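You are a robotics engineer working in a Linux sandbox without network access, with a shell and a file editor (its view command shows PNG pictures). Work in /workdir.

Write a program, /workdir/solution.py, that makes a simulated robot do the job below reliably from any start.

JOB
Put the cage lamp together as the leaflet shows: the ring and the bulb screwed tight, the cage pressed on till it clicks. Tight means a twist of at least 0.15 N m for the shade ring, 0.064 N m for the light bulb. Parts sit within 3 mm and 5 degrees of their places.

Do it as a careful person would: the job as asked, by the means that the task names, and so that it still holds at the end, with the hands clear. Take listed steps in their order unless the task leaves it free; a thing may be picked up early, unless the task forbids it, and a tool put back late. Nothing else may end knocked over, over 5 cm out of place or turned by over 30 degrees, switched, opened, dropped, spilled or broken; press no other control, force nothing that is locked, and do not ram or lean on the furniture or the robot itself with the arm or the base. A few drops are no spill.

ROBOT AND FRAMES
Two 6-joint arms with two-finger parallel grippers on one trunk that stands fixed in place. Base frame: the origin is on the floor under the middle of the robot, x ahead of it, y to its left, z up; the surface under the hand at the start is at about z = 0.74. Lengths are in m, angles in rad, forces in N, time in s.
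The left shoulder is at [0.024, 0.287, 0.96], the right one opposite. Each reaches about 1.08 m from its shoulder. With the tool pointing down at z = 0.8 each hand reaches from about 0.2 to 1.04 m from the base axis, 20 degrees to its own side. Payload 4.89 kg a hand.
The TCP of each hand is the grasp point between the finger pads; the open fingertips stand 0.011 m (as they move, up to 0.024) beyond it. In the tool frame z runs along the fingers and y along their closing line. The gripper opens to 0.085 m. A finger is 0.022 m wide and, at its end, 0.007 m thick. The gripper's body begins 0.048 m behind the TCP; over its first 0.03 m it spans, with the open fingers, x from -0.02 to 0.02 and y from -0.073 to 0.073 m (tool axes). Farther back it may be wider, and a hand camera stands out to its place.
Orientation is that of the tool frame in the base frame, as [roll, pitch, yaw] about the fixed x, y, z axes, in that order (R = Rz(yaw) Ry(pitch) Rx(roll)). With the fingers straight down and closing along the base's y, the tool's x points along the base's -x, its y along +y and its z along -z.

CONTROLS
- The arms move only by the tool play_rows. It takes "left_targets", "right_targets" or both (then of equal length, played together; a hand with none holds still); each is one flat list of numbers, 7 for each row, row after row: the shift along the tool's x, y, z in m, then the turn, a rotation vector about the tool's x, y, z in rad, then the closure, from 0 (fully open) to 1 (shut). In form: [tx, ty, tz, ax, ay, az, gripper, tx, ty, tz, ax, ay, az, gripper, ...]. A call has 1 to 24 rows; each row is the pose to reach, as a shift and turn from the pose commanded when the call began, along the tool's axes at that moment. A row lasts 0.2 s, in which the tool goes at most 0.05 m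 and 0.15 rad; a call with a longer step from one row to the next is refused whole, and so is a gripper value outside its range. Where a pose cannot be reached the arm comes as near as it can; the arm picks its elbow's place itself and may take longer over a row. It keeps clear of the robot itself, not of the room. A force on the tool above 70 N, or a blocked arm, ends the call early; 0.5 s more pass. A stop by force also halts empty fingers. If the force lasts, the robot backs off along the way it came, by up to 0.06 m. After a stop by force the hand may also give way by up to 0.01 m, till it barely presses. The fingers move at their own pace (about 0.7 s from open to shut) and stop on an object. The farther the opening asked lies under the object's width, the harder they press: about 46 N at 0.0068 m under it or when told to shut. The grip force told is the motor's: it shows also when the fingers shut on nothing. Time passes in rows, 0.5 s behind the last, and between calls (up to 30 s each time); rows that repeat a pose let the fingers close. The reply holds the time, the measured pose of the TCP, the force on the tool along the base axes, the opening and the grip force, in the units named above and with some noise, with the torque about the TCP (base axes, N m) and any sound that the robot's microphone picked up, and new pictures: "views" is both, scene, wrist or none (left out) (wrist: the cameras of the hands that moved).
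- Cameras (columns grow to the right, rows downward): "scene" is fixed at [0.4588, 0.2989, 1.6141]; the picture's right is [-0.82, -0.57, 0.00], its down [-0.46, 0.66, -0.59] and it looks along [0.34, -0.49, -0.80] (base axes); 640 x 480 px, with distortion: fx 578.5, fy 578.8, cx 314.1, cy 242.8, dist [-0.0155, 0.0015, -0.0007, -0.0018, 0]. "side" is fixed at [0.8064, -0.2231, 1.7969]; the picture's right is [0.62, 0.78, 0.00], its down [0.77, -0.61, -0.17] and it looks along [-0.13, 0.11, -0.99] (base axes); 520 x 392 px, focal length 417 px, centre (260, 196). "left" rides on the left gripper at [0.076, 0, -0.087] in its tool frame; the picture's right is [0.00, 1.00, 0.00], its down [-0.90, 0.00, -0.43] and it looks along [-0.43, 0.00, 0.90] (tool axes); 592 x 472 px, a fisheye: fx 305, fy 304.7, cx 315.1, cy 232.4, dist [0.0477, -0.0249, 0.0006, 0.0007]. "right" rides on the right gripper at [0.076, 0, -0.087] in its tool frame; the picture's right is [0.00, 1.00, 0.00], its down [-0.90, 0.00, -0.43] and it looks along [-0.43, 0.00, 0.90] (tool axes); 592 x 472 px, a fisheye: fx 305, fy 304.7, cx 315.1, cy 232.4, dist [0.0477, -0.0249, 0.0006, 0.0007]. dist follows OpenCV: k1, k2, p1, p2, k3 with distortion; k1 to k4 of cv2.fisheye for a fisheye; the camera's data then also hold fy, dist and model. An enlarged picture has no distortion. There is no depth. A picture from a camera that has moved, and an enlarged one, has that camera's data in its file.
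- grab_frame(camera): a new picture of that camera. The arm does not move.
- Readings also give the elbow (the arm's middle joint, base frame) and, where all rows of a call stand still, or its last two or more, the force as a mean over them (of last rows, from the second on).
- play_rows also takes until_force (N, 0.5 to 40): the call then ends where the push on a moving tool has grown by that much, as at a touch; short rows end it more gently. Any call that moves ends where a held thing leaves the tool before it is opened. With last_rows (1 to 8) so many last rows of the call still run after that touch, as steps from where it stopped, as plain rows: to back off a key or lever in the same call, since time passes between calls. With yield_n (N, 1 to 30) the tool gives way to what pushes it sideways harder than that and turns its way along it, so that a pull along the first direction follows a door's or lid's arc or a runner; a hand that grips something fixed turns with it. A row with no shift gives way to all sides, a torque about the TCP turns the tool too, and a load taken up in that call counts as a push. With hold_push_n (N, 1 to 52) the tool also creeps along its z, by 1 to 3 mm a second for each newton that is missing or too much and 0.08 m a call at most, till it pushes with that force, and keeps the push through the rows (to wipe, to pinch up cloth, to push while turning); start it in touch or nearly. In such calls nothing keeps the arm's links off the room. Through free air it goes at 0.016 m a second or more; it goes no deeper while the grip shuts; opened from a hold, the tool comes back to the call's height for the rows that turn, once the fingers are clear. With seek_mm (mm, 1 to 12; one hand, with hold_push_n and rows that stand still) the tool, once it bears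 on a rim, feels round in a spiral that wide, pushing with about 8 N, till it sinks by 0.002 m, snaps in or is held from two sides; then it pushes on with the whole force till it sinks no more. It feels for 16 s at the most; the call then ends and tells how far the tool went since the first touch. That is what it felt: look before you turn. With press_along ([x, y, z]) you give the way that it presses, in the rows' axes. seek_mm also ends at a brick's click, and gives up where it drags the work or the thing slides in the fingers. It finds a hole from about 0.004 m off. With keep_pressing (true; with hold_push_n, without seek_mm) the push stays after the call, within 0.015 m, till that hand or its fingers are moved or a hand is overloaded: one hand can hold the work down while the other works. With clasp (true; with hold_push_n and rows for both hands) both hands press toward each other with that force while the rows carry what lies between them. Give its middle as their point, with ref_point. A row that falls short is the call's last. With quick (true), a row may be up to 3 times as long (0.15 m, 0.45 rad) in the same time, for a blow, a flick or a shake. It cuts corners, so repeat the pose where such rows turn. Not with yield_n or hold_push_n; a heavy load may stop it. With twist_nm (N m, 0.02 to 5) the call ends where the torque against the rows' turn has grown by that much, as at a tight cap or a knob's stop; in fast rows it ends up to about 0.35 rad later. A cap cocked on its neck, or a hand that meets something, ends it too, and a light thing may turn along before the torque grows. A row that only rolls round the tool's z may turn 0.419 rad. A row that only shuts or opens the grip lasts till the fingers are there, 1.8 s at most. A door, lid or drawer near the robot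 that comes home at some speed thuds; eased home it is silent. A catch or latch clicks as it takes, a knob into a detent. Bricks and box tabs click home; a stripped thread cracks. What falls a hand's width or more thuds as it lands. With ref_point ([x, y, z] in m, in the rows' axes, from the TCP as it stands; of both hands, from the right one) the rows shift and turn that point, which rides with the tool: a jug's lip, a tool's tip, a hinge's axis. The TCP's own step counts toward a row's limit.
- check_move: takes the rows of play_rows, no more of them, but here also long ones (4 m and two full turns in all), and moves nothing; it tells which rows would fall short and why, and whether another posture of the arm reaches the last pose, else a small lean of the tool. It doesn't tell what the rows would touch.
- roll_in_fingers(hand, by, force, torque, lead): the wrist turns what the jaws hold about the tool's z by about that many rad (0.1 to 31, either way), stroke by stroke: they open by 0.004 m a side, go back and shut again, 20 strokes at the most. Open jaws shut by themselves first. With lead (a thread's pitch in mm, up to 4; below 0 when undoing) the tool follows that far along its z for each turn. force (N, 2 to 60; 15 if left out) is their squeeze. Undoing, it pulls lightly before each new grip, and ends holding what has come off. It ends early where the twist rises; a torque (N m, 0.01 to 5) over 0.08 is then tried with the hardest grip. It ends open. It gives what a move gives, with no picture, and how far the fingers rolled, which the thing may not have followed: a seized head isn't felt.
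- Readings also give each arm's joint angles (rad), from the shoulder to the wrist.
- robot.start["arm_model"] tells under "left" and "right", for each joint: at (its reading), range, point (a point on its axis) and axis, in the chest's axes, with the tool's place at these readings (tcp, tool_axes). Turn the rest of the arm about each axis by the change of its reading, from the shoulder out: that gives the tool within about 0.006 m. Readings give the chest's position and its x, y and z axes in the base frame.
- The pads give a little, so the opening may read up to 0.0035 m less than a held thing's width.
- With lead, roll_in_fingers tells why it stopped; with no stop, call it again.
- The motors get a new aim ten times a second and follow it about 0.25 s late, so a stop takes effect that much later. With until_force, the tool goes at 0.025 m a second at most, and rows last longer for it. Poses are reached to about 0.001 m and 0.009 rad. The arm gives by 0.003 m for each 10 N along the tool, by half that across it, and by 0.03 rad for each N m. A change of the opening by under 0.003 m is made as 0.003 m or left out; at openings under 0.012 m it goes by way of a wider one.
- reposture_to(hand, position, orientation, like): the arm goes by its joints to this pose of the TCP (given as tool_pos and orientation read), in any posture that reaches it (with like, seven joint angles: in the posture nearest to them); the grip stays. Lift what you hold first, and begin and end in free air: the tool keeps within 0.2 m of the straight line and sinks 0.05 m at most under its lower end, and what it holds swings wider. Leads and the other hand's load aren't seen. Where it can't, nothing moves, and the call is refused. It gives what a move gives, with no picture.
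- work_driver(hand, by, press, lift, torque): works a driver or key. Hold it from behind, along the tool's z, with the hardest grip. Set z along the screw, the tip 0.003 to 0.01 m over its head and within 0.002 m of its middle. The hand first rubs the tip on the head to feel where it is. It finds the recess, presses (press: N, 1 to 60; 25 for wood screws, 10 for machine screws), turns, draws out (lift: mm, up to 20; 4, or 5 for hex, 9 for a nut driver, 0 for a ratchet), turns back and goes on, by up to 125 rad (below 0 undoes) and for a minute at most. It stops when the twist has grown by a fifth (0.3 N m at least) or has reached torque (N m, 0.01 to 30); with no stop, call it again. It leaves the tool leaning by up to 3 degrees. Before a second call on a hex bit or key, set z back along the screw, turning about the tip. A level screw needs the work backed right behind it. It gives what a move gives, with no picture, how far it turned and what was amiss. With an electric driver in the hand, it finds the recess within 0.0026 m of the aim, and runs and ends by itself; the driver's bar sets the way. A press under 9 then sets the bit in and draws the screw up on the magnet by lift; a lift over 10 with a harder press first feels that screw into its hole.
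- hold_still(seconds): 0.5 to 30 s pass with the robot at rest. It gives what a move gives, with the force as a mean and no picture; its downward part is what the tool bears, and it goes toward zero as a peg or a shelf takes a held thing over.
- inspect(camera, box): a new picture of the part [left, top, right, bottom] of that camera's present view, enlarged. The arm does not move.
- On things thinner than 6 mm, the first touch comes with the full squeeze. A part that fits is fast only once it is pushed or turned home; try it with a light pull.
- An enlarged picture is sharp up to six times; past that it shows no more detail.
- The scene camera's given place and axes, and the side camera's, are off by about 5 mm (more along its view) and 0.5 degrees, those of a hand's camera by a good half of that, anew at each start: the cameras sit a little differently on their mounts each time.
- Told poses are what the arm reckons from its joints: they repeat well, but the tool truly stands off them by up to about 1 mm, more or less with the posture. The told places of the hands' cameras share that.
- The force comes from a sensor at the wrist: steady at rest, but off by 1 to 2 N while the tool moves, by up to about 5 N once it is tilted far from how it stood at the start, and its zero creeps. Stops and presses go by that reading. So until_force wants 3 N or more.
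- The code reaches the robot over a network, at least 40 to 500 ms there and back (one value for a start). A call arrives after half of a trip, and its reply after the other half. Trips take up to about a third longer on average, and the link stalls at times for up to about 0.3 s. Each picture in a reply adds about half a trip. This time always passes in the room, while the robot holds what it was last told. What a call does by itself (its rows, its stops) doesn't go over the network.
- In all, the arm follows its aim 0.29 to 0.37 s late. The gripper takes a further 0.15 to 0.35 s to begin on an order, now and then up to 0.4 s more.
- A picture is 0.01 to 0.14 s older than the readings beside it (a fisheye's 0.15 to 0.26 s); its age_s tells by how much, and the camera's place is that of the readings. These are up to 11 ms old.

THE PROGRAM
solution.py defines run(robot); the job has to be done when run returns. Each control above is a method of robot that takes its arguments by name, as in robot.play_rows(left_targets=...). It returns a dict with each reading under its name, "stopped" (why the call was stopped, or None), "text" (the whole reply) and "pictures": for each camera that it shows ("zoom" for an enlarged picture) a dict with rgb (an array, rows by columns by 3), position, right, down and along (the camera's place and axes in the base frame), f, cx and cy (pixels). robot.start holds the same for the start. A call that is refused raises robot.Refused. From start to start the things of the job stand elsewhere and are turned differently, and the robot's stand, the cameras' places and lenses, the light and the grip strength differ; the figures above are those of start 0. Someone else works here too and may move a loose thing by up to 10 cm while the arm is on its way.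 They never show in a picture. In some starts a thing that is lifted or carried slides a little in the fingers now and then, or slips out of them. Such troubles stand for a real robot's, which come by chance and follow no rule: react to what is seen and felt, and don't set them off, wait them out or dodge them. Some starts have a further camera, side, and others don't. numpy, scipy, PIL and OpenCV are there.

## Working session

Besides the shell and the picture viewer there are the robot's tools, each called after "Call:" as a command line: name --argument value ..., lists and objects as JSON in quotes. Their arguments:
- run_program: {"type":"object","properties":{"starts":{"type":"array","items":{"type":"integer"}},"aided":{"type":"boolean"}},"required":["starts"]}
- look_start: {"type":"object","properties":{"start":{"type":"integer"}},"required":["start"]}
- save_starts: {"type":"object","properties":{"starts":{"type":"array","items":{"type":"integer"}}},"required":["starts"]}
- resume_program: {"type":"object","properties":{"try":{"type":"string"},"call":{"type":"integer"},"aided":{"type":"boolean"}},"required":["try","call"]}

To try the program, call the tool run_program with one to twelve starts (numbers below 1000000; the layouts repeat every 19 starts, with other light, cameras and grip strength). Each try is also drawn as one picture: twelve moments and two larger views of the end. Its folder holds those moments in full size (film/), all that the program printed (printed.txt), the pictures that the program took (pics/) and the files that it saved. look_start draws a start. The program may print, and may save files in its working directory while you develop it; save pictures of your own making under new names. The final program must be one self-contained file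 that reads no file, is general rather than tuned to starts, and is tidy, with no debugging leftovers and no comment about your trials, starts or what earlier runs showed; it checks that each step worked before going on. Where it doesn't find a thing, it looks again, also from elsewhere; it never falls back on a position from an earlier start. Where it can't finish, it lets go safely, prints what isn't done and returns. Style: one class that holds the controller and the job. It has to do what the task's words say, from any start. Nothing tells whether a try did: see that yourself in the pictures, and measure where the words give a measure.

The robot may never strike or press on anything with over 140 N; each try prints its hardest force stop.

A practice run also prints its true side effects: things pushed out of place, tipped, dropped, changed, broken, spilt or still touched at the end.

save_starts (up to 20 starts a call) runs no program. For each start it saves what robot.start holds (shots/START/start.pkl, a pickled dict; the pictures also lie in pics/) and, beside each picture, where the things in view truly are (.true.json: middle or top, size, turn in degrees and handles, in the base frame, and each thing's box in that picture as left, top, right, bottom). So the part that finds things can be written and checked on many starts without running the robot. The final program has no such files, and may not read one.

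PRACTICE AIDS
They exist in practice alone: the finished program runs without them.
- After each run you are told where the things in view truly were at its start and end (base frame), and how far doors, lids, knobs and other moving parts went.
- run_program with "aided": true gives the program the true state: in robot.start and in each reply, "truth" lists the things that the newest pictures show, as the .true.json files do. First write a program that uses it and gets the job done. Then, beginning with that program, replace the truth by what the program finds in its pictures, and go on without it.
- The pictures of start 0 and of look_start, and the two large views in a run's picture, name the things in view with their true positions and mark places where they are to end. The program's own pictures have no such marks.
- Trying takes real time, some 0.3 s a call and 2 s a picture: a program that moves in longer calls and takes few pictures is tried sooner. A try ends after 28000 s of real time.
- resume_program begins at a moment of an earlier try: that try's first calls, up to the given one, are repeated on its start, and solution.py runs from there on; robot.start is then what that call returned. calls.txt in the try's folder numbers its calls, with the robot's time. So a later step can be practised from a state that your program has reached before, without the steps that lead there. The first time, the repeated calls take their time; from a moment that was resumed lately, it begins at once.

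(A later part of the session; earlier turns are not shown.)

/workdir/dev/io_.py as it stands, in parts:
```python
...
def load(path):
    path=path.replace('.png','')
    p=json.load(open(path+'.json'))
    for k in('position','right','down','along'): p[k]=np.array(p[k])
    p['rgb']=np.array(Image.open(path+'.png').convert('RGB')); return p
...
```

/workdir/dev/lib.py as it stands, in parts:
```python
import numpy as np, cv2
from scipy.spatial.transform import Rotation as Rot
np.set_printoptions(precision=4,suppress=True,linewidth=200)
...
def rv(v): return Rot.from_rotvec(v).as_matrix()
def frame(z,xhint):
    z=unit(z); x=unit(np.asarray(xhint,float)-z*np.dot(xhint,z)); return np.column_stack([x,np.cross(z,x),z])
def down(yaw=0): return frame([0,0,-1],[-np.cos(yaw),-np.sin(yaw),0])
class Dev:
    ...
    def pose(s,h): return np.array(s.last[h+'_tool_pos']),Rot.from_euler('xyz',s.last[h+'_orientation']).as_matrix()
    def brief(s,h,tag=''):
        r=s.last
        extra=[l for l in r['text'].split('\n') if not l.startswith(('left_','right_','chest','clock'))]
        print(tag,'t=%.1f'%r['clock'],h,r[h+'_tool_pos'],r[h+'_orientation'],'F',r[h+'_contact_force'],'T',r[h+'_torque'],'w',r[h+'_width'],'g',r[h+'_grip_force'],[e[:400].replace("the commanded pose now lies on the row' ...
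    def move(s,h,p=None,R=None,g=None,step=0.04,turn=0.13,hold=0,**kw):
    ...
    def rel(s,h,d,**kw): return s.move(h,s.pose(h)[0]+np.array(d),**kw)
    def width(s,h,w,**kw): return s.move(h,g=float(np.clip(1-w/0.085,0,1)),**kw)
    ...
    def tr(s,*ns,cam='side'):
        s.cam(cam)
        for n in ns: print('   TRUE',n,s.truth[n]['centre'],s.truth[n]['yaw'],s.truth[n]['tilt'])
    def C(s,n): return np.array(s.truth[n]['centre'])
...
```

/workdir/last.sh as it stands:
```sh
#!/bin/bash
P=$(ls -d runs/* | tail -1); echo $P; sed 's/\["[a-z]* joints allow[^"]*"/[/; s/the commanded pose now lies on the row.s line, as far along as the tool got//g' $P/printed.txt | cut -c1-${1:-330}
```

```bash
cd /workdir; ./last.sh 300 | head -18; tail -1 $(ls -d runs/* | tail -1)/calls.txt
```

```text
runs/008_start1
   TRUE lamp base [0.719, -0.02, 0.781] 11.0 0
   TRUE light bulb [0.799, -0.288, 0.786] 6.0 0
grip t=234.3 right [0.7997, -0.2877, 0.8099] [3.141, 0.004, 3.138] F [0.1, 0.4, 2.3] T [-0.07, 0.06, 0.01] w 0.046 g 49.4 []
lift t=236.1 right [0.7995, -0.2877, 0.9192] [3.14, 0.002, 3.138] F [0.2, 1.1, -0.9] T [-0.16, 0.02, -0.01] w 0.046 g 49.8 []
   TRUE light bulb [0.72, -0.022, 0.876] 155.0 0
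   TRUE light bulb [0.719, -0.019, 0.871] 155.0 1
down t=245.7 right [0.7187, -0.0189, 0.8727] [-3.136, 0.002, -0.541] F [2.9, -0.9, -0.5] T [-0.08, 0.07, 0.02] w 0.0456 g 49.9 ['stopped in row 10 (right hand): the force on the tool changed by as much as was asked; ']
   TRUE light bulb [0.719, -0.02, 0.849] 155.0 0
   TRUE lamp base [0.719, -0.02, 0.781] 11.0 0
turn t=247.6 right [0.7189, -0.0186, 0.8724] [-3.136, 0.002, -1.539] F [1.5, -2.5, 5.4] T [0.16, -0.03, 0.02] w 0.0456 g 49.3 []
   TRUE light bulb [0.719, -0.02, 0.848] 98.0 0
turn t=249.6 right [0.7194, -0.0191, 0.8717] [-3.136, 0.004, -2.54] F [4.5, -2.9, 5.1] T [-0.13, 0.0, 0.02] w 0.0456 g 49.4 []
   TRUE light bulb [0.719, -0.02, 0.848] 41.0 0
turn t=251.5 right [0.7191, -0.019, 0.8712] [-3.138, 0.005, 2.744] F [4.5, -3.2, 5.8] T [0.05, 0.18, 0.01] w 0.0456 g 50.2 []
   TRUE light bulb [0.719, -0.02, 0.847] -16.0 0
turn t=253.4 right [0.7188, -0.019, 0.8707] [-3.138, 0.005, 1.747] F [3.7, -4.4, 4.5] T [-0.08, 0.22, 0.03] w 0.0456 g 50.1 []
   TRUE light bulb [0.719, -0.02, 0.847] -73.0 0
130 362.1 s grab_frame
```

```bash
cd /workdir; cat > solution.py <<'EOF'
import sys,os
sys.path.insert(0,'/workdir/dev')
from lib import *
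def run(robot):
    d=Dev(robot); C=d.C; tr=d.tr
    h='right'; tr('lamp base','light bulb'); b=C('lamp base')
    d.move(h,[b[0],b[1],0.862],down(0.8),hold=2); d.move(h,g=1,hold=2); d.brief(h,'grip')
    d.move(h,hold=5,hold_push_n=12); d.brief(h,'press')
    for k in range(22):
        p,R=d.pose(h)
        d.move(h,R=R@rv([0,0,0.04]),hold=3,hold_push_n=12); d.brief(h,'turn')
        if k%4==3: tr('light bulb','lamp base')
    d.width(h,0.07); d.rel(h,[0,0,0.08]); tr('light bulb','lamp base')
EOF
```

```text
(no output)
```

Call:
resume_program --try "008_start1" --call 130 --aided true

```text
start 1: the program ran to its end; ended at 406 s after 34 calls; force stops 0; side effects: none; picture: runs/009_start1/film.png
truly, at the start (base frame, m): lamp base middle [0.78, -0.041, 0.781], turned 42.0 degrees; brass sleeve middle [0.709, 0.251, 0.761], turned -86.0 degrees; enamel shade middle [0.837, 0.274, 0.764], turned -178.0 degrees; shade ring middle [0.727, -0.309, 0.755], turned -55.0 degrees; light bulb middle [0.799, -0.288, 0.786], turned 6.0 degrees; wire cage middle [0.883, -0.257, 0.776], turned -79.0 degrees; shade board middle [0.799, 0.257, 0.743], turned -86.0 degrees; bulb board middle [0.799, -0.288, 0.752], turned -84.0 degrees
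truly, at the end (base frame, m): lamp base middle [0.721, -0.021, 0.781], turned -11.0 degrees; enamel shade middle [0.72, -0.021, 0.812], turned 125.0 degrees; shade ring middle [0.721, -0.021, 0.806], turned -124.0 degrees; light bulb middle [0.721, -0.021, 0.838], turned 134.0 degrees; wire cage middle [0.883, -0.257, 0.776], turned -79.0 degrees; shade board middle [0.799, 0.257, 0.743], turned -86.0 degrees; bulb board middle [0.799, -0.288, 0.752], turned -84.0 degrees; lamp leaflet middle [1.08, 0.018, 0.873], turned -87.0 degrees
79.1 right [0.7187, -0.0193, 0.8619] [3.138, 0.002, -2.618] F [-5.0, 0.6, 12.0] T [-0.19, 0.18, 0.13] w 0.046 g 50.5 []
turn t=380.7 right [0.719, -0.0191, 0.862] [3.14, 0.007, -2.644] F [-1.4, 1.1, 13.0] T [-0.12, 0.12, 0.64] w 0.046 g 50.3 []
   TRUE light bulb [0.72, -0.02, 0.838] 154.0 0
   TRUE lamp base [0.72, -0.02, 0.781] 10.0 0
turn t=382.4 right [0.7192, -0.019, 0.8618] [3.141, 0.007, -2.679] F [-2.2, 0.6, 12.4] T [-0.15, -0.01, 0.67] w 0.0456 g 49.8 []
turn t=383.9 right [0.7193, -0.0189, 0.8615] [-3.142, 0.007, -2.731] F [-0.9, 0.5, 11.2] T [0.05, 0.11, 0.36] w 0.0451 g 47.9 []
turn t=385.5 right [0.7195, -0.0185, 0.8611] [-3.141, 0.009, -2.77] F [-0.4, 1.1, 11.0] T [-0.04, 0.15, 0.47] w 0.0449 g 46.1 []
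turn t=387.0 right [0.7193, -0.0185, 0.861] [3.14, 0.002, -2.801] F [-1.6, 1.0, 12.7] T [-0.04, 0.06, 0.74] w 0.0444 g 45.7 []
   TRUE light bulb [0.72, -0.02, 0.838] 154.0 0
   TRUE lamp base [0.72, -0.02, 0.781] 10.0 0
turn t=388.7 right [0.7197, -0.0187, 0.8609] [3.141, 0.008, -2.838] F [-0.9, 1.0, 11.0] T [-0.09, 0.07, 0.78] w 0.0444 g 45.5 []
turn t=390.3 right [0.7202, -0.0189, 0.861] [3.141, 0.003, -2.875] F [0.1, 0.4, 12.3] T [0.01, 0.06, 0.87] w 0.0444 g 45.8 []
turn t=391.8 right [0.7197, -0.0194, 0.861] [3.14, 0.007, -2.915] F [1.0, -0.2, 12.7] T [-0.02, 0.05, 0.81] w 0.0449 g 45.7 []
turn t=393.4 right [0.72, -0.0192, 0.861] [3.14, 0.005, -2.958] F [-0.4, 0.2, 13.1] T [-0.07, 0.31, 0.86] w 0.0449 g 45.7 []
   TRUE light bulb [0.72, -0.02, 0.838] 146.0 0
   TRUE lamp base [0.72, -0.02, 0.781] 2.0 0
turn t=395.1 right [0.7201, -0.0191, 0.861] [3.14, 0.005, -2.997] F [-0.6, 0.9, 12.8] T [-0.18, 0.13, 0.74] w 0.0449 g 46.0 []
turn t=396.6 right [0.7202, -0.0189, 0.861] [3.139, 0.007, -3.039] F [-0.1, 2.0, 10.6] T [-0.29, 0.02, 0.73] w 0.0449 g 46.0 []
turn t=398.2 right [0.7204, -0.0197, 0.8607] [3.14, 0.005, -3.08] F [2.7, 2.2, 11.8] T [-0.27, 0.09, 0.65] w 0.0449 g 45.9 []
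turn t=399.7 right [0.7203, -0.0196, 0.8607] [3.14, 0.002, -3.114] F [0.4, 0.1, 12.0] T [0.01, 0.0, 0.91] w 0.0449 g 46.0 []
   TRUE light bulb [0.721, -0.02, 0.838] 138.0 0
   TRUE lamp base [0.721, -0.02, 0.781] -6.0 0
turn t=401.4 right [0.7202, -0.0198, 0.8607] [3.14, 0.007, 3.129] F [1.6, 0.1, 11.6] T [-0.23, 0.11, 0.92] w 0.0449 g 45.7 []
turn t=403.0 right [0.7201, -0.0198, 0.8607] [3.14, 0.003, 3.091] F [1.7, 0.4, 11.9] T [-0.25, 0.18, 0.84] w 0.0449 g 45.8 []
   TRUE light bulb [0.721, -0.021, 0.838] 134.0 0
   TRUE lamp base [0.721, -0.021, 0.781] -11.0 0
```

```bash
cd /workdir; ./last.sh 300 | head -18; tail -1 $(ls -d runs/* | tail -1)/calls.txt
```

```text
runs/009_start1
   TRUE lamp base [0.719, -0.02, 0.781] 11.0 0
   TRUE light bulb [0.719, -0.02, 0.838] 171.0 0
grip t=366.2 right [0.7187, -0.0196, 0.8621] [3.138, -0.004, -2.341] F [-2.3, 0.8, 0.1] T [0.01, 0.05, -0.01] w 0.046 g 51.3 []
press t=368.1 right [0.7187, -0.0196, 0.8621] [3.138, -0.002, -2.342] F [-4.8, -0.6, 11.7] T [-0.02, 0.2, -0.01] w 0.046 g 50.9 []
turn t=369.7 right [0.7187, -0.0195, 0.8621] [3.138, -0.002, -2.381] F [-4.8, -0.1, 11.4] T [-0.08, 0.2, 0.08] w 0.046 g 50.5 []
turn t=371.2 right [0.7187, -0.0195, 0.8621] [3.138, -0.002, -2.415] F [-4.6, -0.2, 11.4] T [-0.07, 0.21, 0.1] w 0.046 g 50.3 []
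turn t=372.8 right [0.7187, -0.0195, 0.862] [3.138, 0.0, -2.459] F [-4.8, -0.5, 13.2] T [-0.08, 0.28, 0.11] w 0.046 g 51.0 []
turn t=374.3 right [0.7187, -0.0194, 0.862] [3.138, 0.0, -2.503] F [-5.3, -0.4, 12.2] T [-0.06, 0.12, 0.13] w 0.046 g 50.6 []
   TRUE light bulb [0.719, -0.02, 0.838] 162.0 0
   TRUE lamp base [0.719, -0.02, 0.781] 11.0 0
turn t=376.0 right [0.7187, -0.0194, 0.862] [3.138, 0.0, -2.538] F [-4.5, 0.1, 11.2] T [-0.1, 0.26, 0.13] w 0.046 g 50.9 []
turn t=377.6 right [0.7187, -0.0194, 0.862] [3.138, 0.002, -2.58] F [-4.6, 0.2, 11.5] T [-0.12, 0.22, 0.13] w 0.046 g 50.9 []
turn t=379.1 right [0.7187, -0.0193, 0.8619] [3.138, 0.002, -2.618] F [-5.0, 0.6, 12.0] T [-0.19, 0.18, 0.13] w 0.046 g 50.5 []
turn t=380.7 right [0.719, -0.0191, 0.862] [3.14, 0.007, -2.644] F [-1.4, 1.1, 13.0] T [-0.12, 0.12, 0.64] w 0.046 g 50.3 []
   TRUE light bulb [0.72, -0.02, 0.838] 154.0 0
   TRUE lamp base [0.72, -0.02, 0.781] 10.0 0
turn t=382.4 right [0.7192, -0.019, 0.8618] [3.141, 0.007, -2.679] F [-2.2, 0.6, 12.4] T [-0.15, -0.01, 0.67] w 0.0456 g 49.8 []
164 406.0 s grab_frame
```

```bash
cd /workdir; mkdir -p src; cat > src/a_head.py <<'EOF'
"""Assembles the cage lamp: base, sleeve, shade, ring, bulb and cage, in the leaflet's order."""
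import cv2
import numpy as np
from scipy.optimize import least_squares
from scipy.spatial.transform import Rotation

UP = np.array([0.0, 0.0, 1.0])
HANDS = ("left", "right")
FULL_OPENING = 0.085
CAMERA_PLACE = np.array([0.076, 0.0, -0.087])


def unit(v):
    v = np.asarray(v, float)
    return v / (np.linalg.norm(v, axis=-1, keepdims=True) + 1e-12)


def turn(vector):
    return Rotation.from_rotvec(vector).as_matrix()


def turn_between(a, b):
    """The shortest rotation that takes the direction a to b."""
    cross = np.cross(a, b)
    return turn(unit(cross) * np.arctan2(np.linalg.norm(cross), np.dot(a, b)))


def angle_between(a, b):
    return float(np.arccos(np.clip(np.dot(unit(a), unit(b)), -1, 1)))


def heading(angle):
    return np.array([np.cos(angle), np.sin(angle), 0.0])


def axes(z, x_hint):
    z = unit(z)
    x = unit(np.asarray(x_hint, float) - z * np.dot(x_hint, z))
    return np.column_stack([x, np.cross(z, x), z])


def pointing_down(yaw=0.0):
    """Tool axes with the fingers down; at yaw 0 the camera is on the robot's side."""
    return axes(-UP, -heading(yaw))


def project(picture, points):
    """Pixels of points in the base frame."""
    q = (points - picture["position"]) @ picture["axes"]
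    if picture.get("model") == "fisheye":
        r = np.hypot(q[..., 0], q[..., 1]) + 1e-12
        t = np.arctan2(r, q[..., 2])
        scale = t * np.polyval([*picture["dist"][::-1], 1.0], t * t) / r
    else:
        scale = 1 / np.maximum(q[..., 2], 1e-3)
    return np.stack([picture["f"] * q[..., 0] * scale + picture["cx"],
                     picture.get("fy", picture["f"]) * q[..., 1] * scale + picture["cy"]], -1)


def sample(image, pixels):
    """Image values at an array of pixel places."""
    flat = pixels.reshape(-1, pixels.shape[-2], 2).astype(np.float32)
    values = cv2.remap(image, flat, None, cv2.INTER_LINEAR, borderMode=cv2.BORDER_REPLICATE)
    return values.reshape(pixels.shape[:-1] + image.shape[2:])
EOF
cat > src/b_motion.py <<'EOF'


class LampAssembler:
    """The controller of both arms and their cameras, and the job."""

    def __init__(self, robot):
        self.robot = robot
        self.reading = robot.start
        self.model = robot.start["arm_model"]
        self.chest = np.array(robot.start["chest position"])
        self.lens = {hand: robot.start["pictures"][hand] for hand in HANDS}
        self.closure = {hand: 0.0 for hand in HANDS}
        self.mount = {hand: np.zeros(6) for hand in HANDS}
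        self.table = 0.74

    # ---------------------------------------------------------------- arms

    def call(self, control, **arguments):
        reply = getattr(self.robot, control)(**arguments)
        if "left_tool_pos" in reply:
            self.reading = reply
        return reply

    def pose(self, hand):
        return (np.array(self.reading[hand + "_tool_pos"]),
                Rotation.from_euler("xyz", self.reading[hand + "_orientation"]).as_matrix())

    def joints(self, hand):
        return np.array(self.reading[hand + "_joint angles"])

    def forward(self, hand, joints):
        """The tool's place and axes at these joint angles, and its Jacobian."""
        arm = self.model[hand]
        points, lines = np.array(arm["point"]), np.array(arm["axis"])
        turns = turn(lines * (joints - arm["at"])[:, None])
        rotation, shift = np.eye(3), self.chest
        for k, point in enumerate(points.copy()):
            points[k], lines[k] = rotation @ point + shift, rotation @ lines[k]
            rotation = rotation @ turns[k]
            shift = points[k] - rotation @ point
        place = rotation @ arm["tcp"] + shift
        return place, rotation @ np.array(arm["tool_axes"]).T, np.hstack([np.cross(lines, place - points), lines]).T

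    def solve(self, hand, place, tool, spare=0.0):
        """Joint angles for a pose in the arm's usual posture, or None where it is out of reach."""
        arm = self.model[hand]
        joints = np.array(arm["at"])
        for step in range(30):
            at, now, jacobian = self.forward(hand, joints)
            swing = turn_between(now[:, 2], tool[:, 2])
            miss = np.r_[place - at, Rotation.from_matrix(swing).as_rotvec()]
            rest = (swing @ now).T @ tool
            joints[6] += np.arctan2(rest[1, 0], rest[0, 0]) * np.sign(jacobian[3:, 6] @ now[:, 2])
            if np.abs(miss).max() < 1e-4:
                break
            change = jacobian.T @ np.linalg.solve(jacobian @ jacobian.T + 1e-5 * np.eye(6), miss)
            joints += change * min(1.0, 0.4 / np.abs(change).max())
        else:
            return None
        joints[6] = (joints[6] + np.pi) % (2 * np.pi) - np.pi
        low, high = np.array(arm["range"]).T
        margin = np.array([0.05, 0.05, -1.0, 0.1, 0.05, 0.05, 0.03]) + spare
        return joints if np.all((joints > low + margin) & (joints < high - margin) | (low == high)) else None

    def play(self, hand, poses, **options):
        """Runs through poses in the base frame, one a row."""
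        place, tool = self.pose(hand)
        for first in range(0, len(poses), 24):
            rows = []
            for at, to in poses[first:first + 24]:
                rows += [*(tool.T @ (at - place)), *Rotation.from_matrix(tool.T @ to).as_rotvec(), self.closure[hand]]
            reply = self.call("play_rows", **{hand + "_targets": [float(v) for v in rows]}, **options)
            if reply["stopped"]:
                break
            place, tool = at, to
        return reply

    def move(self, hand, place=None, tool=None, step=0.035, settle=1, **options):
        """Goes straight to a pose; a wide turn goes the way round that the wrist allows."""
        start, now = self.pose(hand)
        place = start if place is None else np.asarray(place, float)
        tool = now if tool is None else tool
        swing = Rotation.from_matrix(now.T @ tool).as_rotvec()
        shares = np.linspace(0, 1, 25)
        if np.linalg.norm(swing) > 0.3:
            first, last = self.joints(hand), self.solve(hand, place, tool)
            if last is None:
                raise RuntimeError(f"a pose is out of the {hand} hand's reach")
            way = [now] + [self.forward(hand, first + s * (last - first))[1] for s in shares[1:-1]] + [tool]
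        else:
            way = [now @ turn(s * swing) for s in shares]
        way = Rotation.from_matrix(way)
        fastest = (way[:-1].inv() * way[1:]).magnitude().max() * 24
        count = max(1, int(np.ceil(max(np.linalg.norm(place - start) / step, fastest / 0.14))))
        rows = np.arange(1, count + 1) / count
        poses = list(zip(start + rows[:, None] * (place - start), Slerp(shares, way)(rows).as_matrix()))
        return self.play(hand, poses + [(place, tool)] * settle, **options)

    def shift(self, hand, by, **options):
        return self.move(hand, self.pose(hand)[0] + by, **options)

    def set_opening(self, hand, opening):
        """Opens or shuts the fingers and returns the opening reached."""
        self.closure[hand] = float(np.clip(1 - opening / FULL_OPENING, 0, 1))
        self.call("play_rows", **{hand + "_targets": [0.0] * 6 + [self.closure[hand]]})
        return self.reading[hand + "_width"]

    # ------------------------------------------------------------- cameras

    def mounted(self, picture, mount=None):
        """The picture with its camera's place and axes corrected for how it sits on its mount."""
        mount = self.mount[picture["hand"]] if mount is None else mount
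        tool = picture["tool"]
        picture["position"] = picture["told_position"] + tool @ mount[:3]
        picture["axes"] = turn(tool @ mount[3:]) @ picture["told_axes"]
        return picture

    def picture(self, hand, raw):
        told = np.column_stack([raw["right"], raw["down"], raw["along"]])
        place, tool = self.pose(hand)
        return self.mounted(dict(raw, hand=hand, told_position=np.array(raw["position"]), told_axes=told,
                                 place=place, tool=tool, opening=self.reading[hand + "_width"]))

    def wide_view(self, hand):
        return self.picture(hand, self.call("grab_frame", camera=hand)["pictures"][hand])

    def camera_at(self, hand, place, tool):
        """The hand camera's data with the tool at this pose."""
        lens = self.lens[hand]
        start = Rotation.from_euler("xyz", self.robot.start[hand + "_orientation"]).as_matrix()
        told = np.column_stack([lens["right"], lens["down"], lens["along"]])
        return dict(lens, position=place + tool @ CAMERA_PLACE, axes=tool @ start.T @ told)

    def close_view(self, hand, middle, radius):
        """An enlarged picture of the ball of this radius round a point."""
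        camera = self.camera_at(hand, *self.pose(hand))
        height, width = camera["rgb"].shape[:2]
        size = np.array([width, height])
        half = np.clip(camera["f"] * radius / np.linalg.norm(middle - camera["position"]) / height, 0.085, 0.4) * size
        centre = np.clip(project(camera, middle), half, size - half)
        box = [int(round(v)) for v in np.r_[centre - half, centre + half]]
        return self.picture(hand, self.call("inspect", camera=hand, box=box)["pictures"]["zoom"])
EOF
sed -i 's/from scipy.spatial.transform import Rotation/from scipy.spatial.transform import Rotation, Slerp/' src/a_head.py
cat src/a_head.py src/b_motion.py > dev/core0.py
cat > solution.py <<'EOF'
import sys,pickle
sys.path.insert(0,'/workdir/dev')
from core0 import *
class D(LampAssembler):
    truth={}
    def call(s,c,**a):
        r=super().call(c,**a)
        for t in r.get('truth') or []: s.truth[t['name']]=t
        if r.get('stopped') and 'changed by' not in r['stopped']: print('STOP',r['stopped'])
        return r
def run(robot):
    d=D(robot); T=d.truth
    for t in robot.start['truth']: T[t['name']]=t
    C=lambda n:np.array(T[n]['centre'])
    out=[]
    def keep(tag,p): out.append((tag,p,dict(T)))
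    for h,y in(('left',0.25),('right',-0.27)):
        d.move(h,[0.78,y,1.08],pointing_down(),settle=2); keep('survey',d.wide_view(h))
    def look(h,n,yaw,dist,rad):
        c=C(n)
        for tilt in np.arange(0,0.8,0.1):
            base=np.array(d.model[h]['point'][0]); out_=unit((c-base)*[1,1,0])
            R=turn(np.cross(out_,UP)*tilt)@pointing_down(yaw)
            p=c-R@(CAMERA_PLACE+dist*unit([-0.25,0,1]))
            if d.solve(h,p,R,0.1) is not None: break
        else: print('no view',n); return
        d.move(h,p,R,settle=2); keep(n,d.close_view(h,c,rad))
    for n in('brass sleeve','enamel shade'): look('left',n,0,0.26 if 'shade' in n else 0.22,0.1 if 'shade' in n else 0.055)
    d.move('left',[0.6,0.35,1.0],pointing_down())
    for n in('shade ring','light bulb','wire cage'):
        for yaw in((0,) if 'ring' in n else(-0.9,0.9)): look('right',n,yaw,0.25,{'s':0.055,'l':0.065,'w':0.08}[n[0]])
    b=C('lamp base'); h='left' if b[1]>0 else 'right'
    if h=='left': d.move('right',[0.6,-0.35,1.0],pointing_down())
    look(h,'lamp base',0,0.25,0.09); b=C('lamp base')
    d.move(h,[b[0],b[1],0.9],pointing_down()); d.move(h,[b[0],b[1],0.815]); d.set_opening(h,0)
    w=np.array([0.73,(C('shade board')[1]-0.09+C('bulb board')[1]+0.06)/2,0.824])
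    d.shift(h,UP*0.01); d.move(h,w); d.shift(h,-UP*0.014,step=0.004,until_force=6); d.set_opening(h,0.085); d.shift(h,UP*0.08)
    top=np.array([w[0],w[1],0.822])
    for h in([h]+[k for k in HANDS if k!=h]):
        for yaw,hh,tilt in[(-2,0.04,(0,0)),(0,0.04,(0,0)),(2,0.04,(0,0)),(1.2,0.15,(0,0)),(-1.2,0.15,(0,0)),(0,0.06,(0.6,0)),(0,0.06,(-0.6,0)),(0,0.06,(0,-0.6))]:
            R=turn([*tilt,0])@pointing_down(yaw)
            d.move(h,top-R[:,2]*hh,R,settle=2); keep('calib',d.close_view(h,top,0.035))
        d.move(h,[0.6,0.35 if h=='left' else -0.35,1.0],pointing_down())
    pickle.dump(out,open('data.pkl','wb'))
EOF
```

```text
(no output)
```

Call:
run_program --starts '[0,7]' --aided true

```text
start 0: the program crashed; ended at 97 s after 56 calls; force stops 0; side effects: none; picture: runs/010_start0/film.png
truly, at the start (base frame, m): lamp base middle [0.81, -0.183, 0.781], turned -177.0 degrees; brass sleeve middle [0.723, 0.114, 0.761], turned -86.0 degrees; enamel shade middle [0.858, 0.123, 0.764], turned -86.0 degrees; shade ring middle [0.686, -0.418, 0.755], turned -16.0 degrees; light bulb middle [0.81, -0.414, 0.765], turned 4.0 degrees; wire cage middle [0.875, -0.432, 0.776], turned -152.0 degrees; bulb board middle [0.786, -0.38, 0.752], turned -85.0 degrees; shade board middle [0.813, 0.12, 0.743], turned -86.0 degrees
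truly, at the end (base frame, m): lamp base middle [0.73, -0.144, 0.781], turned -177.0 degrees; brass sleeve middle [0.723, 0.114, 0.761], turned -86.0 degrees; enamel shade middle [0.858, 0.123, 0.764], turned -86.0 degrees; shade ring middle [0.686, -0.418, 0.755], turned -16.0 degrees; light bulb middle [0.81, -0.414, 0.765], turned 4.0 degrees; wire cage middle [0.875, -0.432, 0.776], turned -152.0 degrees; bulb board middle [0.786, -0.38, 0.752], turned -85.0 degrees; shade board middle [0.813, 0.12, 0.743], turned -86.0 degrees; lamp leaflet middle [1.076, -0.102, 0.873], turned -87.0 degrees
Traceback (most recent call last):
  File "solution.py", line 42, in run
    d.move(h,top-R[:,2]*hh,R,settle=2); keep('calib',d.close_view(h,top,0.035))
    ~~~~~~^^^^^^^^^^^^^^^^^^^^^^^^^^^^
  File "/workdir/dev/core0.py", line 152, in move
    raise RuntimeError(f"a pose is out of the {hand} hand's reach")
RuntimeError: a pose is out of the left hand's reach

start 7: the program crashed; ended at 109 s after 59 calls; force stops 0; side effects: none; picture: runs/010_start7/film.png
truly, at the start (base frame, m): lamp base middle [0.844, 0.092, 0.781], turned 69.0 degrees; brass sleeve middle [0.748, 0.34, 0.761], turned -88.0 degrees; enamel shade middle [0.883, 0.345, 0.764], turned -88.0 degrees; shade ring middle [0.835, -0.236, 0.753], turned 2.0 degrees; light bulb middle [0.693, -0.197, 0.763], turned -166.0 degrees; wire cage middle [0.956, -0.16, 0.776], turned -174.0 degrees; shade board middle [0.838, 0.344, 0.743], turned -88.0 degrees
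truly, at the end (base frame, m): lamp base middle [0.729, 0.074, 0.781], turned 69.0 degrees; brass sleeve middle [0.748, 0.34, 0.761], turned -88.0 degrees; enamel shade middle [0.883, 0.345, 0.764], turned -88.0 degrees; shade ring middle [0.835, -0.236, 0.753], turned 2.0 degrees; light bulb middle [0.693, -0.197, 0.763], turned -166.0 degrees; wire cage middle [0.956, -0.16, 0.776], turned -174.0 degrees; bulb board middle [0.832, -0.165, 0.752], turned -97.0 degrees; shade board middle [0.838, 0.344, 0.743], turned -88.0 degrees; lamp leaflet middle [1.137, 0.139, 0.873], turned -100.0 degrees
Traceback (most recent call last):
  File "solution.py", line 42, in run
    d.move(h,top-R[:,2]*hh,R,settle=2); keep('calib',d.close_view(h,top,0.035))
    ~~~~~~^^^^^^^^^^^^^^^^^^^^^^^^^^^^
  File "/workdir/dev/core0.py", line 152, in move
    raise RuntimeError(f"a pose is out of the {hand} hand's reach")
RuntimeError: a pose is out of the right hand's reach
```

```bash
cd /workdir; ls runs; ls runs/*_start7
```

```text
002_start0
003_start12
004_start1
005_start1
006_start1
007_start1
008_start1
009_start1
010_start0
010_start7
calls.txt
film
film.png
pics
printed.txt
solution.py
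```

```bash
cd /workdir; cat > dev/fake.py <<'EOF'
import pickle
class Fake:
    def __init__(s,n=0): s.start=pickle.load(open(f'/workdir/shots/{n}/start.pkl','rb'))
EOF
cat > /tmp/r.py <<'EOF'
import sys,time; sys.path.insert(0,'/workdir/dev')
from core0 import *; from fake import Fake
d=LampAssembler(Fake(0))
for n in (0,3,9): print(np.round(Fake(n).start['arm_model']['left']['point'][0],3))
t=time.time()
for z in(0.83,0.92,1.0):
    print(z,[ (y,max([x for x in np.arange(0.5,1.0,0.01) if d.solve('left',np.array([x,y,z]),pointing_down(),0.1) is not None]).round(2).item()) for y in(-0.15,-0.1,-0.05,0,0.05,0.1)])
print(time.time()-t)
EOF
python3 /tmp/r.py
python3 - <<'EOF'
s=open('/workdir/solution.py').read()
a=s.index("        for yaw,hh,tilt in[(-2"); b=s.index("            d.move(h,top-R[:,2]*hh")
s=s[:a]+"""        o=top-np.array(d.model[h]['point'][0]); az=np.arctan2(o[1],o[0])
        for yaw,hh,tilt,way in[(-2,0.04,0,0),(-1.2,0.13,0,0),(0,0.04,0,0),(2,0.04,0,0),(1.2,0.13,0,0),(0.6,0.06,0.6,0.9),(-0.6,0.06,0.6,-0.9)]:
            R=turn(np.cross(heading(az+way),UP)*tilt)@pointing_down(az+yaw)
"""+s[b:]
s=s.replace("w=np.array([0.73,(C('shade board')[1]-0.09+C('bulb board')[1]+0.06)/2,0.824])","w=np.array([0.71,np.clip(b[1]*0.5,-0.09,0.05),0.824])")
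open('/workdir/solution.py','w').write(s)
EOF
python3 - <<'EOF'
import json,glob
for s in range(19):
    T={}
    for f in glob.glob(f'/workdir/shots/{s}/pics/*.true.json'):
        for t in json.load(open(f))['things']: T[t['name']]=t
    print(s,[(k,v['centre'],v['size'],v['yaw']) for k,v in T.items() if k not in('lamp base','brass sleeve','enamel shade','shade ring','light bulb','wire cage','bulb board','shade board')])
EOF
```

```text
[0.06 0.42 0.  ]
[0.06 0.42 0.  ]
[0.06 0.42 0.  ]
0.83 [(-0.15, 0.77), (-0.1, 0.81), (-0.05, 0.84), (0, 0.87), (0.05, 0.89), (0.1, 0.91)]
0.92 [(-0.15, 0.75), (-0.1, 0.78), (-0.05, 0.82), (0, 0.85), (0.05, 0.87), (0.1, 0.89)]
1.0 [(-0.15, 0.71), (-0.1, 0.75), (-0.05, 0.79), (0, 0.82), (0.05, 0.84), (0.1, 0.87)]
2.2492477893829346
0 []
1 []
2 []
3 []
4 []
5 []
6 []
7 []
8 []
9 []
10 []
11 []
12 []
13 []
14 []
15 []
16 []
17 []
18 []
```

Call:
run_program --starts '[0,1,2,3,4,5,6,7,8,9]' --aided true

```text
start 0: the program ran to its end; ended at 99 s after 59 calls; force stops 0; side effects: none; picture: runs/011_start0/film.png
truly, at the start (base frame, m): lamp base middle [0.81, -0.183, 0.781], turned -177.0 degrees; brass sleeve middle [0.723, 0.114, 0.761], turned -86.0 degrees; enamel shade middle [0.858, 0.123, 0.764], turned -86.0 degrees; shade ring middle [0.686, -0.418, 0.755], turned -16.0 degrees; light bulb middle [0.81, -0.414, 0.765], turned 4.0 degrees; wire cage middle [0.875, -0.432, 0.776], turned -152.0 degrees; bulb board middle [0.786, -0.38, 0.752], turned -85.0 degrees; shade board middle [0.813, 0.12, 0.743], turned -86.0 degrees
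truly, at the end (base frame, m): lamp base middle [0.711, -0.09, 0.781], turned -177.0 degrees; brass sleeve middle [0.723, 0.114, 0.761], turned -86.0 degrees; enamel shade middle [0.858, 0.123, 0.764], turned -86.0 degrees; shade ring middle [0.686, -0.418, 0.755], turned -16.0 degrees; light bulb middle [0.81, -0.414, 0.765], turned 4.0 degrees; wire cage middle [0.875, -0.432, 0.776], turned -152.0 degrees; bulb board middle [0.786, -0.38, 0.752], turned -85.0 degrees; shade board middle [0.813, 0.12, 0.743], turned -86.0 degrees

start 1: the program ran to its end; ended at 97 s after 59 calls; force stops 0; side effects: none; picture: runs/011_start1/film.png
truly, at the start (base frame, m): lamp base middle [0.78, -0.041, 0.781], turned 42.0 degrees; brass sleeve middle [0.709, 0.251, 0.761], turned -86.0 degrees; enamel shade middle [0.837, 0.274, 0.764], turned -178.0 degrees; shade ring middle [0.727, -0.309, 0.755], turned -55.0 degrees; light bulb middle [0.799, -0.288, 0.786], turned 6.0 degrees; wire cage middle [0.883, -0.257, 0.776], turned -79.0 degrees; shade board middle [0.799, 0.257, 0.743], turned -86.0 degrees; bulb board middle [0.799, -0.288, 0.752], turned -84.0 degrees
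truly, at the end (base frame, m): lamp base middle [0.71, -0.022, 0.781], turned 42.0 degrees; brass sleeve middle [0.709, 0.251, 0.761], turned -86.0 degrees; enamel shade middle [0.837, 0.274, 0.764], turned -178.0 degrees; shade ring middle [0.727, -0.309, 0.755], turned -55.0 degrees; light bulb middle [0.799, -0.288, 0.786], turned 6.0 degrees; wire cage middle [0.883, -0.257, 0.776], turned -79.0 degrees; bulb board middle [0.799, -0.288, 0.752], turned -84.0 degrees; shade board middle [0.799, 0.257, 0.743], turned -86.0 degrees

start 2: the program ran to its end; ended at 127 s after 60 calls; force stops 0; side effects: none; picture: runs/011_start2/film.png
truly, at the start (base frame, m): lamp base middle [0.841, 0.118, 0.781], turned 7.0 degrees; brass sleeve middle [0.735, 0.3, 0.761], turned -90.0 degrees; enamel shade middle [0.905, 0.333, 0.764], turned 61.0 degrees; shade ring middle [0.724, -0.215, 0.755], turned -18.0 degrees; light bulb middle [0.711, -0.356, 0.76], turned -177.0 degrees; wire cage middle [0.953, -0.226, 0.778], turned -161.0 degrees; bulb board middle [0.82, -0.221, 0.752], turned -76.0 degrees; shade board middle [0.825, 0.3, 0.743], turned -90.0 degrees
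truly, at the end (base frame, m): lamp base middle [0.711, 0.05, 0.781], turned 8.0 degrees; brass sleeve middle [0.735, 0.3, 0.761], turned -90.0 degrees; enamel shade middle [0.905, 0.333, 0.764], turned 61.0 degrees; shade ring middle [0.724, -0.215, 0.755], turned -18.0 degrees; light bulb middle [0.711, -0.356, 0.76], turned -177.0 degrees; wire cage middle [0.953, -0.226, 0.778], turned -161.0 degrees; shade board middle [0.825, 0.3, 0.743], turned -90.0 degrees; bulb board middle [0.82, -0.221, 0.752], turned -76.0 degrees

start 3: the program ran to its end; ended at 111 s after 60 calls; force stops 0; side effects: none; picture: runs/011_start3/film.png
truly, at the start (base frame, m): lamp base middle [0.847, 0.067, 0.781], turned -43.0 degrees; brass sleeve middle [0.782, 0.338, 0.761], turned 29.0 degrees; enamel shade middle [0.923, 0.321, 0.764], turned -175.0 degrees; shade ring middle [0.716, -0.238, 0.753], turned -134.0 degrees; light bulb middle [0.83, -0.17, 0.786], turned 0.0 degrees; wire cage middle [0.925, -0.207, 0.776], turned 54.0 degrees; bulb board middle [0.83, -0.17, 0.752], turned -90.0 degrees; shade board middle [0.861, 0.359, 0.743], turned -98.0 degrees
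truly, at the end (base frame, m): lamp base middle [0.71, 0.033, 0.781], turned -44.0 degrees; brass sleeve middle [0.782, 0.338, 0.761], turned 29.0 degrees; enamel shade middle [0.923, 0.321, 0.764], turned -175.0 degrees; shade ring middle [0.716, -0.238, 0.753], turned -134.0 degrees; light bulb middle [0.83, -0.17, 0.786], turned 0.0 degrees; wire cage middle [0.925, -0.207, 0.776], turned 54.0 degrees; shade board middle [0.861, 0.359, 0.743], turned -98.0 degrees; bulb board middle [0.83, -0.17, 0.752], turned -90.0 degrees

start 4: the program ran to its end; ended at 97 s after 59 calls; force stops 0; side effects: none; picture: runs/011_start4/film.png
truly, at the start (base frame, m): lamp base middle [0.777, -0.03, 0.781], turned -17.0 degrees; brass sleeve middle [0.697, 0.274, 0.761], turned -101.0 degrees; enamel shade middle [0.83, 0.25, 0.764], turned -101.0 degrees; shade ring middle [0.668, -0.328, 0.755], turned 97.0 degrees; light bulb middle [0.7, -0.241, 0.766], turned 80.0 degrees; wire cage middle [0.901, -0.328, 0.774], turned 161.0 degrees; bulb board middle [0.78, -0.27, 0.752], turned -90.0 degrees; shade board middle [0.786, 0.258, 0.743], turned -101.0 degrees
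truly, at the end (base frame, m): lamp base middle [0.711, -0.015, 0.781], turned -17.0 degrees; brass sleeve middle [0.697, 0.274, 0.761], turned -101.0 degrees; enamel shade middle [0.83, 0.25, 0.764], turned -101.0 degrees; shade ring middle [0.668, -0.328, 0.755], turned 97.0 degrees; light bulb middle [0.7, -0.241, 0.766], turned 80.0 degrees; wire cage middle [0.901, -0.328, 0.774], turned 161.0 degrees; bulb board middle [0.78, -0.27, 0.752], turned -90.0 degrees; shade board middle [0.786, 0.258, 0.743], turned -101.0 degrees

start 5: the program ran to its end; ended at 123 s after 60 calls; force stops 0; side effects: none; picture: runs/011_start5/film.png
truly, at the start (base frame, m): lamp base middle [0.868, 0.038, 0.781], turned 33.0 degrees; brass sleeve middle [0.772, 0.305, 0.761], turned -6.0 degrees; enamel shade middle [0.901, 0.286, 0.764], turned -175.0 degrees; shade ring middle [0.704, -0.254, 0.755], turned -121.0 degrees; light bulb middle [0.845, -0.253, 0.765], turned 135.0 degrees; wire cage middle [0.982, -0.187, 0.774], turned 127.0 degrees; bulb board middle [0.83, -0.22, 0.752], turned -90.0 degrees; shade board middle [0.814, 0.298, 0.743], turned -88.0 degrees
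truly, at the end (base frame, m): lamp base middle [0.71, 0.019, 0.781], turned 33.0 degrees; brass sleeve middle [0.772, 0.305, 0.761], turned -6.0 degrees; enamel shade middle [0.901, 0.286, 0.764], turned -175.0 degrees; shade ring middle [0.704, -0.254, 0.755], turned -121.0 degrees; light bulb middle [0.845, -0.253, 0.765], turned 135.0 degrees; wire cage middle [0.982, -0.187, 0.774], turned 127.0 degrees; shade board middle [0.814, 0.298, 0.743], turned -88.0 degrees; bulb board middle [0.83, -0.22, 0.752], turned -90.0 degrees

start 6: the program ran to its end; ended at 100 s after 59 calls; force stops 0; side effects: none; picture: runs/011_start6/film.png
truly, at the start (base frame, m): lamp base middle [0.869, -0.153, 0.781], turned 148.0 degrees; brass sleeve middle [0.744, 0.117, 0.761], turned -83.0 degrees; enamel shade middle [0.9, 0.123, 0.764], turned 66.0 degrees; shade ring middle [0.778, -0.427, 0.754], turned 143.0 degrees; light bulb middle [0.875, -0.4, 0.766], turned 60.0 degrees; wire cage middle [0.978, -0.401, 0.778], turned 165.0 degrees; shade board middle [0.833, 0.128, 0.743], turned -83.0 degrees; bulb board middle [0.845, -0.366, 0.752], turned -92.0 degrees
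truly, at the end (base frame, m): lamp base middle [0.711, -0.076, 0.781], turned 148.0 degrees; brass sleeve middle [0.744, 0.117, 0.761], turned -83.0 degrees; enamel shade middle [0.9, 0.123, 0.764], turned 66.0 degrees; shade ring middle [0.778, -0.427, 0.754], turned 143.0 degrees; light bulb middle [0.875, -0.4, 0.766], turned 60.0 degrees; wire cage middle [0.978, -0.401, 0.778], turned 165.0 degrees; bulb board middle [0.845, -0.366, 0.752], turned -92.0 degrees; shade board middle [0.833, 0.128, 0.743], turned -83.0 degrees

start 7: the program ran to its end; ended at 106 s after 60 calls; force stops 0; side effects: none; picture: runs/011_start7/film.png
truly, at the start (base frame, m): lamp base middle [0.844, 0.092, 0.781], turned 69.0 degrees; brass sleeve middle [0.748, 0.34, 0.761], turned -88.0 degrees; enamel shade middle [0.883, 0.345, 0.764], turned -88.0 degrees; shade ring middle [0.835, -0.236, 0.753], turned 2.0 degrees; light bulb middle [0.693, -0.197, 0.763], turned -166.0 degrees; wire cage middle [0.956, -0.16, 0.776], turned -174.0 degrees; shade board middle [0.838, 0.344, 0.743], turned -88.0 degrees
truly, at the end (base frame, m): lamp base middle [0.71, 0.046, 0.781], turned 69.0 degrees; brass sleeve middle [0.748, 0.34, 0.761], turned -88.0 degrees; enamel shade middle [0.883, 0.345, 0.764], turned -88.0 degrees; shade ring middle [0.835, -0.236, 0.753], turned 2.0 degrees; light bulb middle [0.693, -0.197, 0.763], turned -166.0 degrees; wire cage middle [0.956, -0.16, 0.776], turned -174.0 degrees; shade board middle [0.838, 0.344, 0.743], turned -88.0 degrees; bulb board middle [0.832, -0.165, 0.752], turned -97.0 degrees

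start 8: the program ran to its end; ended at 109 s after 59 calls; force stops 0; side effects: none; picture: runs/011_start8/film.png
truly, at the start (base frame, m): lamp base middle [0.809, -0.097, 0.781], turned -67.0 degrees; brass sleeve middle [0.705, 0.186, 0.761], turned -83.0 degrees; enamel shade middle [0.851, 0.179, 0.764], turned -177.0 degrees; shade ring middle [0.654, -0.385, 0.754], turned -153.0 degrees; light bulb middle [0.8, -0.341, 0.786], turned 10.0 degrees; wire cage middle [0.902, -0.317, 0.776], turned -25.0 degrees; shade board middle [0.794, 0.197, 0.743], turned -83.0 degrees; bulb board middle [0.8, -0.341, 0.752], turned -80.0 degrees
truly, at the end (base frame, m): lamp base middle [0.711, -0.048, 0.781], turned -67.0 degrees; brass sleeve middle [0.705, 0.186, 0.761], turned -83.0 degrees; enamel shade middle [0.851, 0.179, 0.764], turned -177.0 degrees; shade ring middle [0.654, -0.385, 0.754], turned -153.0 degrees; light bulb middle [0.8, -0.341, 0.786], turned 10.0 degrees; wire cage middle [0.902, -0.317, 0.776], turned -25.0 degrees; bulb board middle [0.8, -0.341, 0.752], turned -80.0 degrees; shade board middle [0.794, 0.197, 0.743], turned -83.0 degrees

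start 9: the program ran to its end; ended at 104 s after 60 calls; force stops 0; side effects: none; picture: runs/011_start9/film.png
truly, at the start (base frame, m): lamp base middle [0.862, 0.079, 0.781], turned 30.0 degrees; brass sleeve middle [0.735, 0.3, 0.761], turned -90.0 degrees; enamel shade middle [0.893, 0.297, 0.764], turned 126.0 degrees; shade ring middle [0.727, -0.268, 0.755], turned -61.0 degrees; light bulb middle [0.845, -0.348, 0.76], turned -79.0 degrees; wire cage middle [0.936, -0.175, 0.776], turned -154.0 degrees; bulb board middle [0.83, -0.22, 0.752], turned -90.0 degrees
truly, at the end (base frame, m): lamp base middle [0.71, 0.039, 0.781], turned 30.0 degrees; brass sleeve middle [0.735, 0.3, 0.761], turned -90.0 degrees; enamel shade middle [0.893, 0.297, 0.764], turned 126.0 degrees; shade ring middle [0.727, -0.268, 0.755], turned -61.0 degrees; light bulb middle [0.845, -0.348, 0.76], turned -79.0 degrees; wire cage middle [0.936, -0.175, 0.776], turned -154.0 degrees; shade board middle [0.825, 0.3, 0.743], turned -90.0 degrees; bulb board middle [0.83, -0.22, 0.752], turned -90.0 degrees
```

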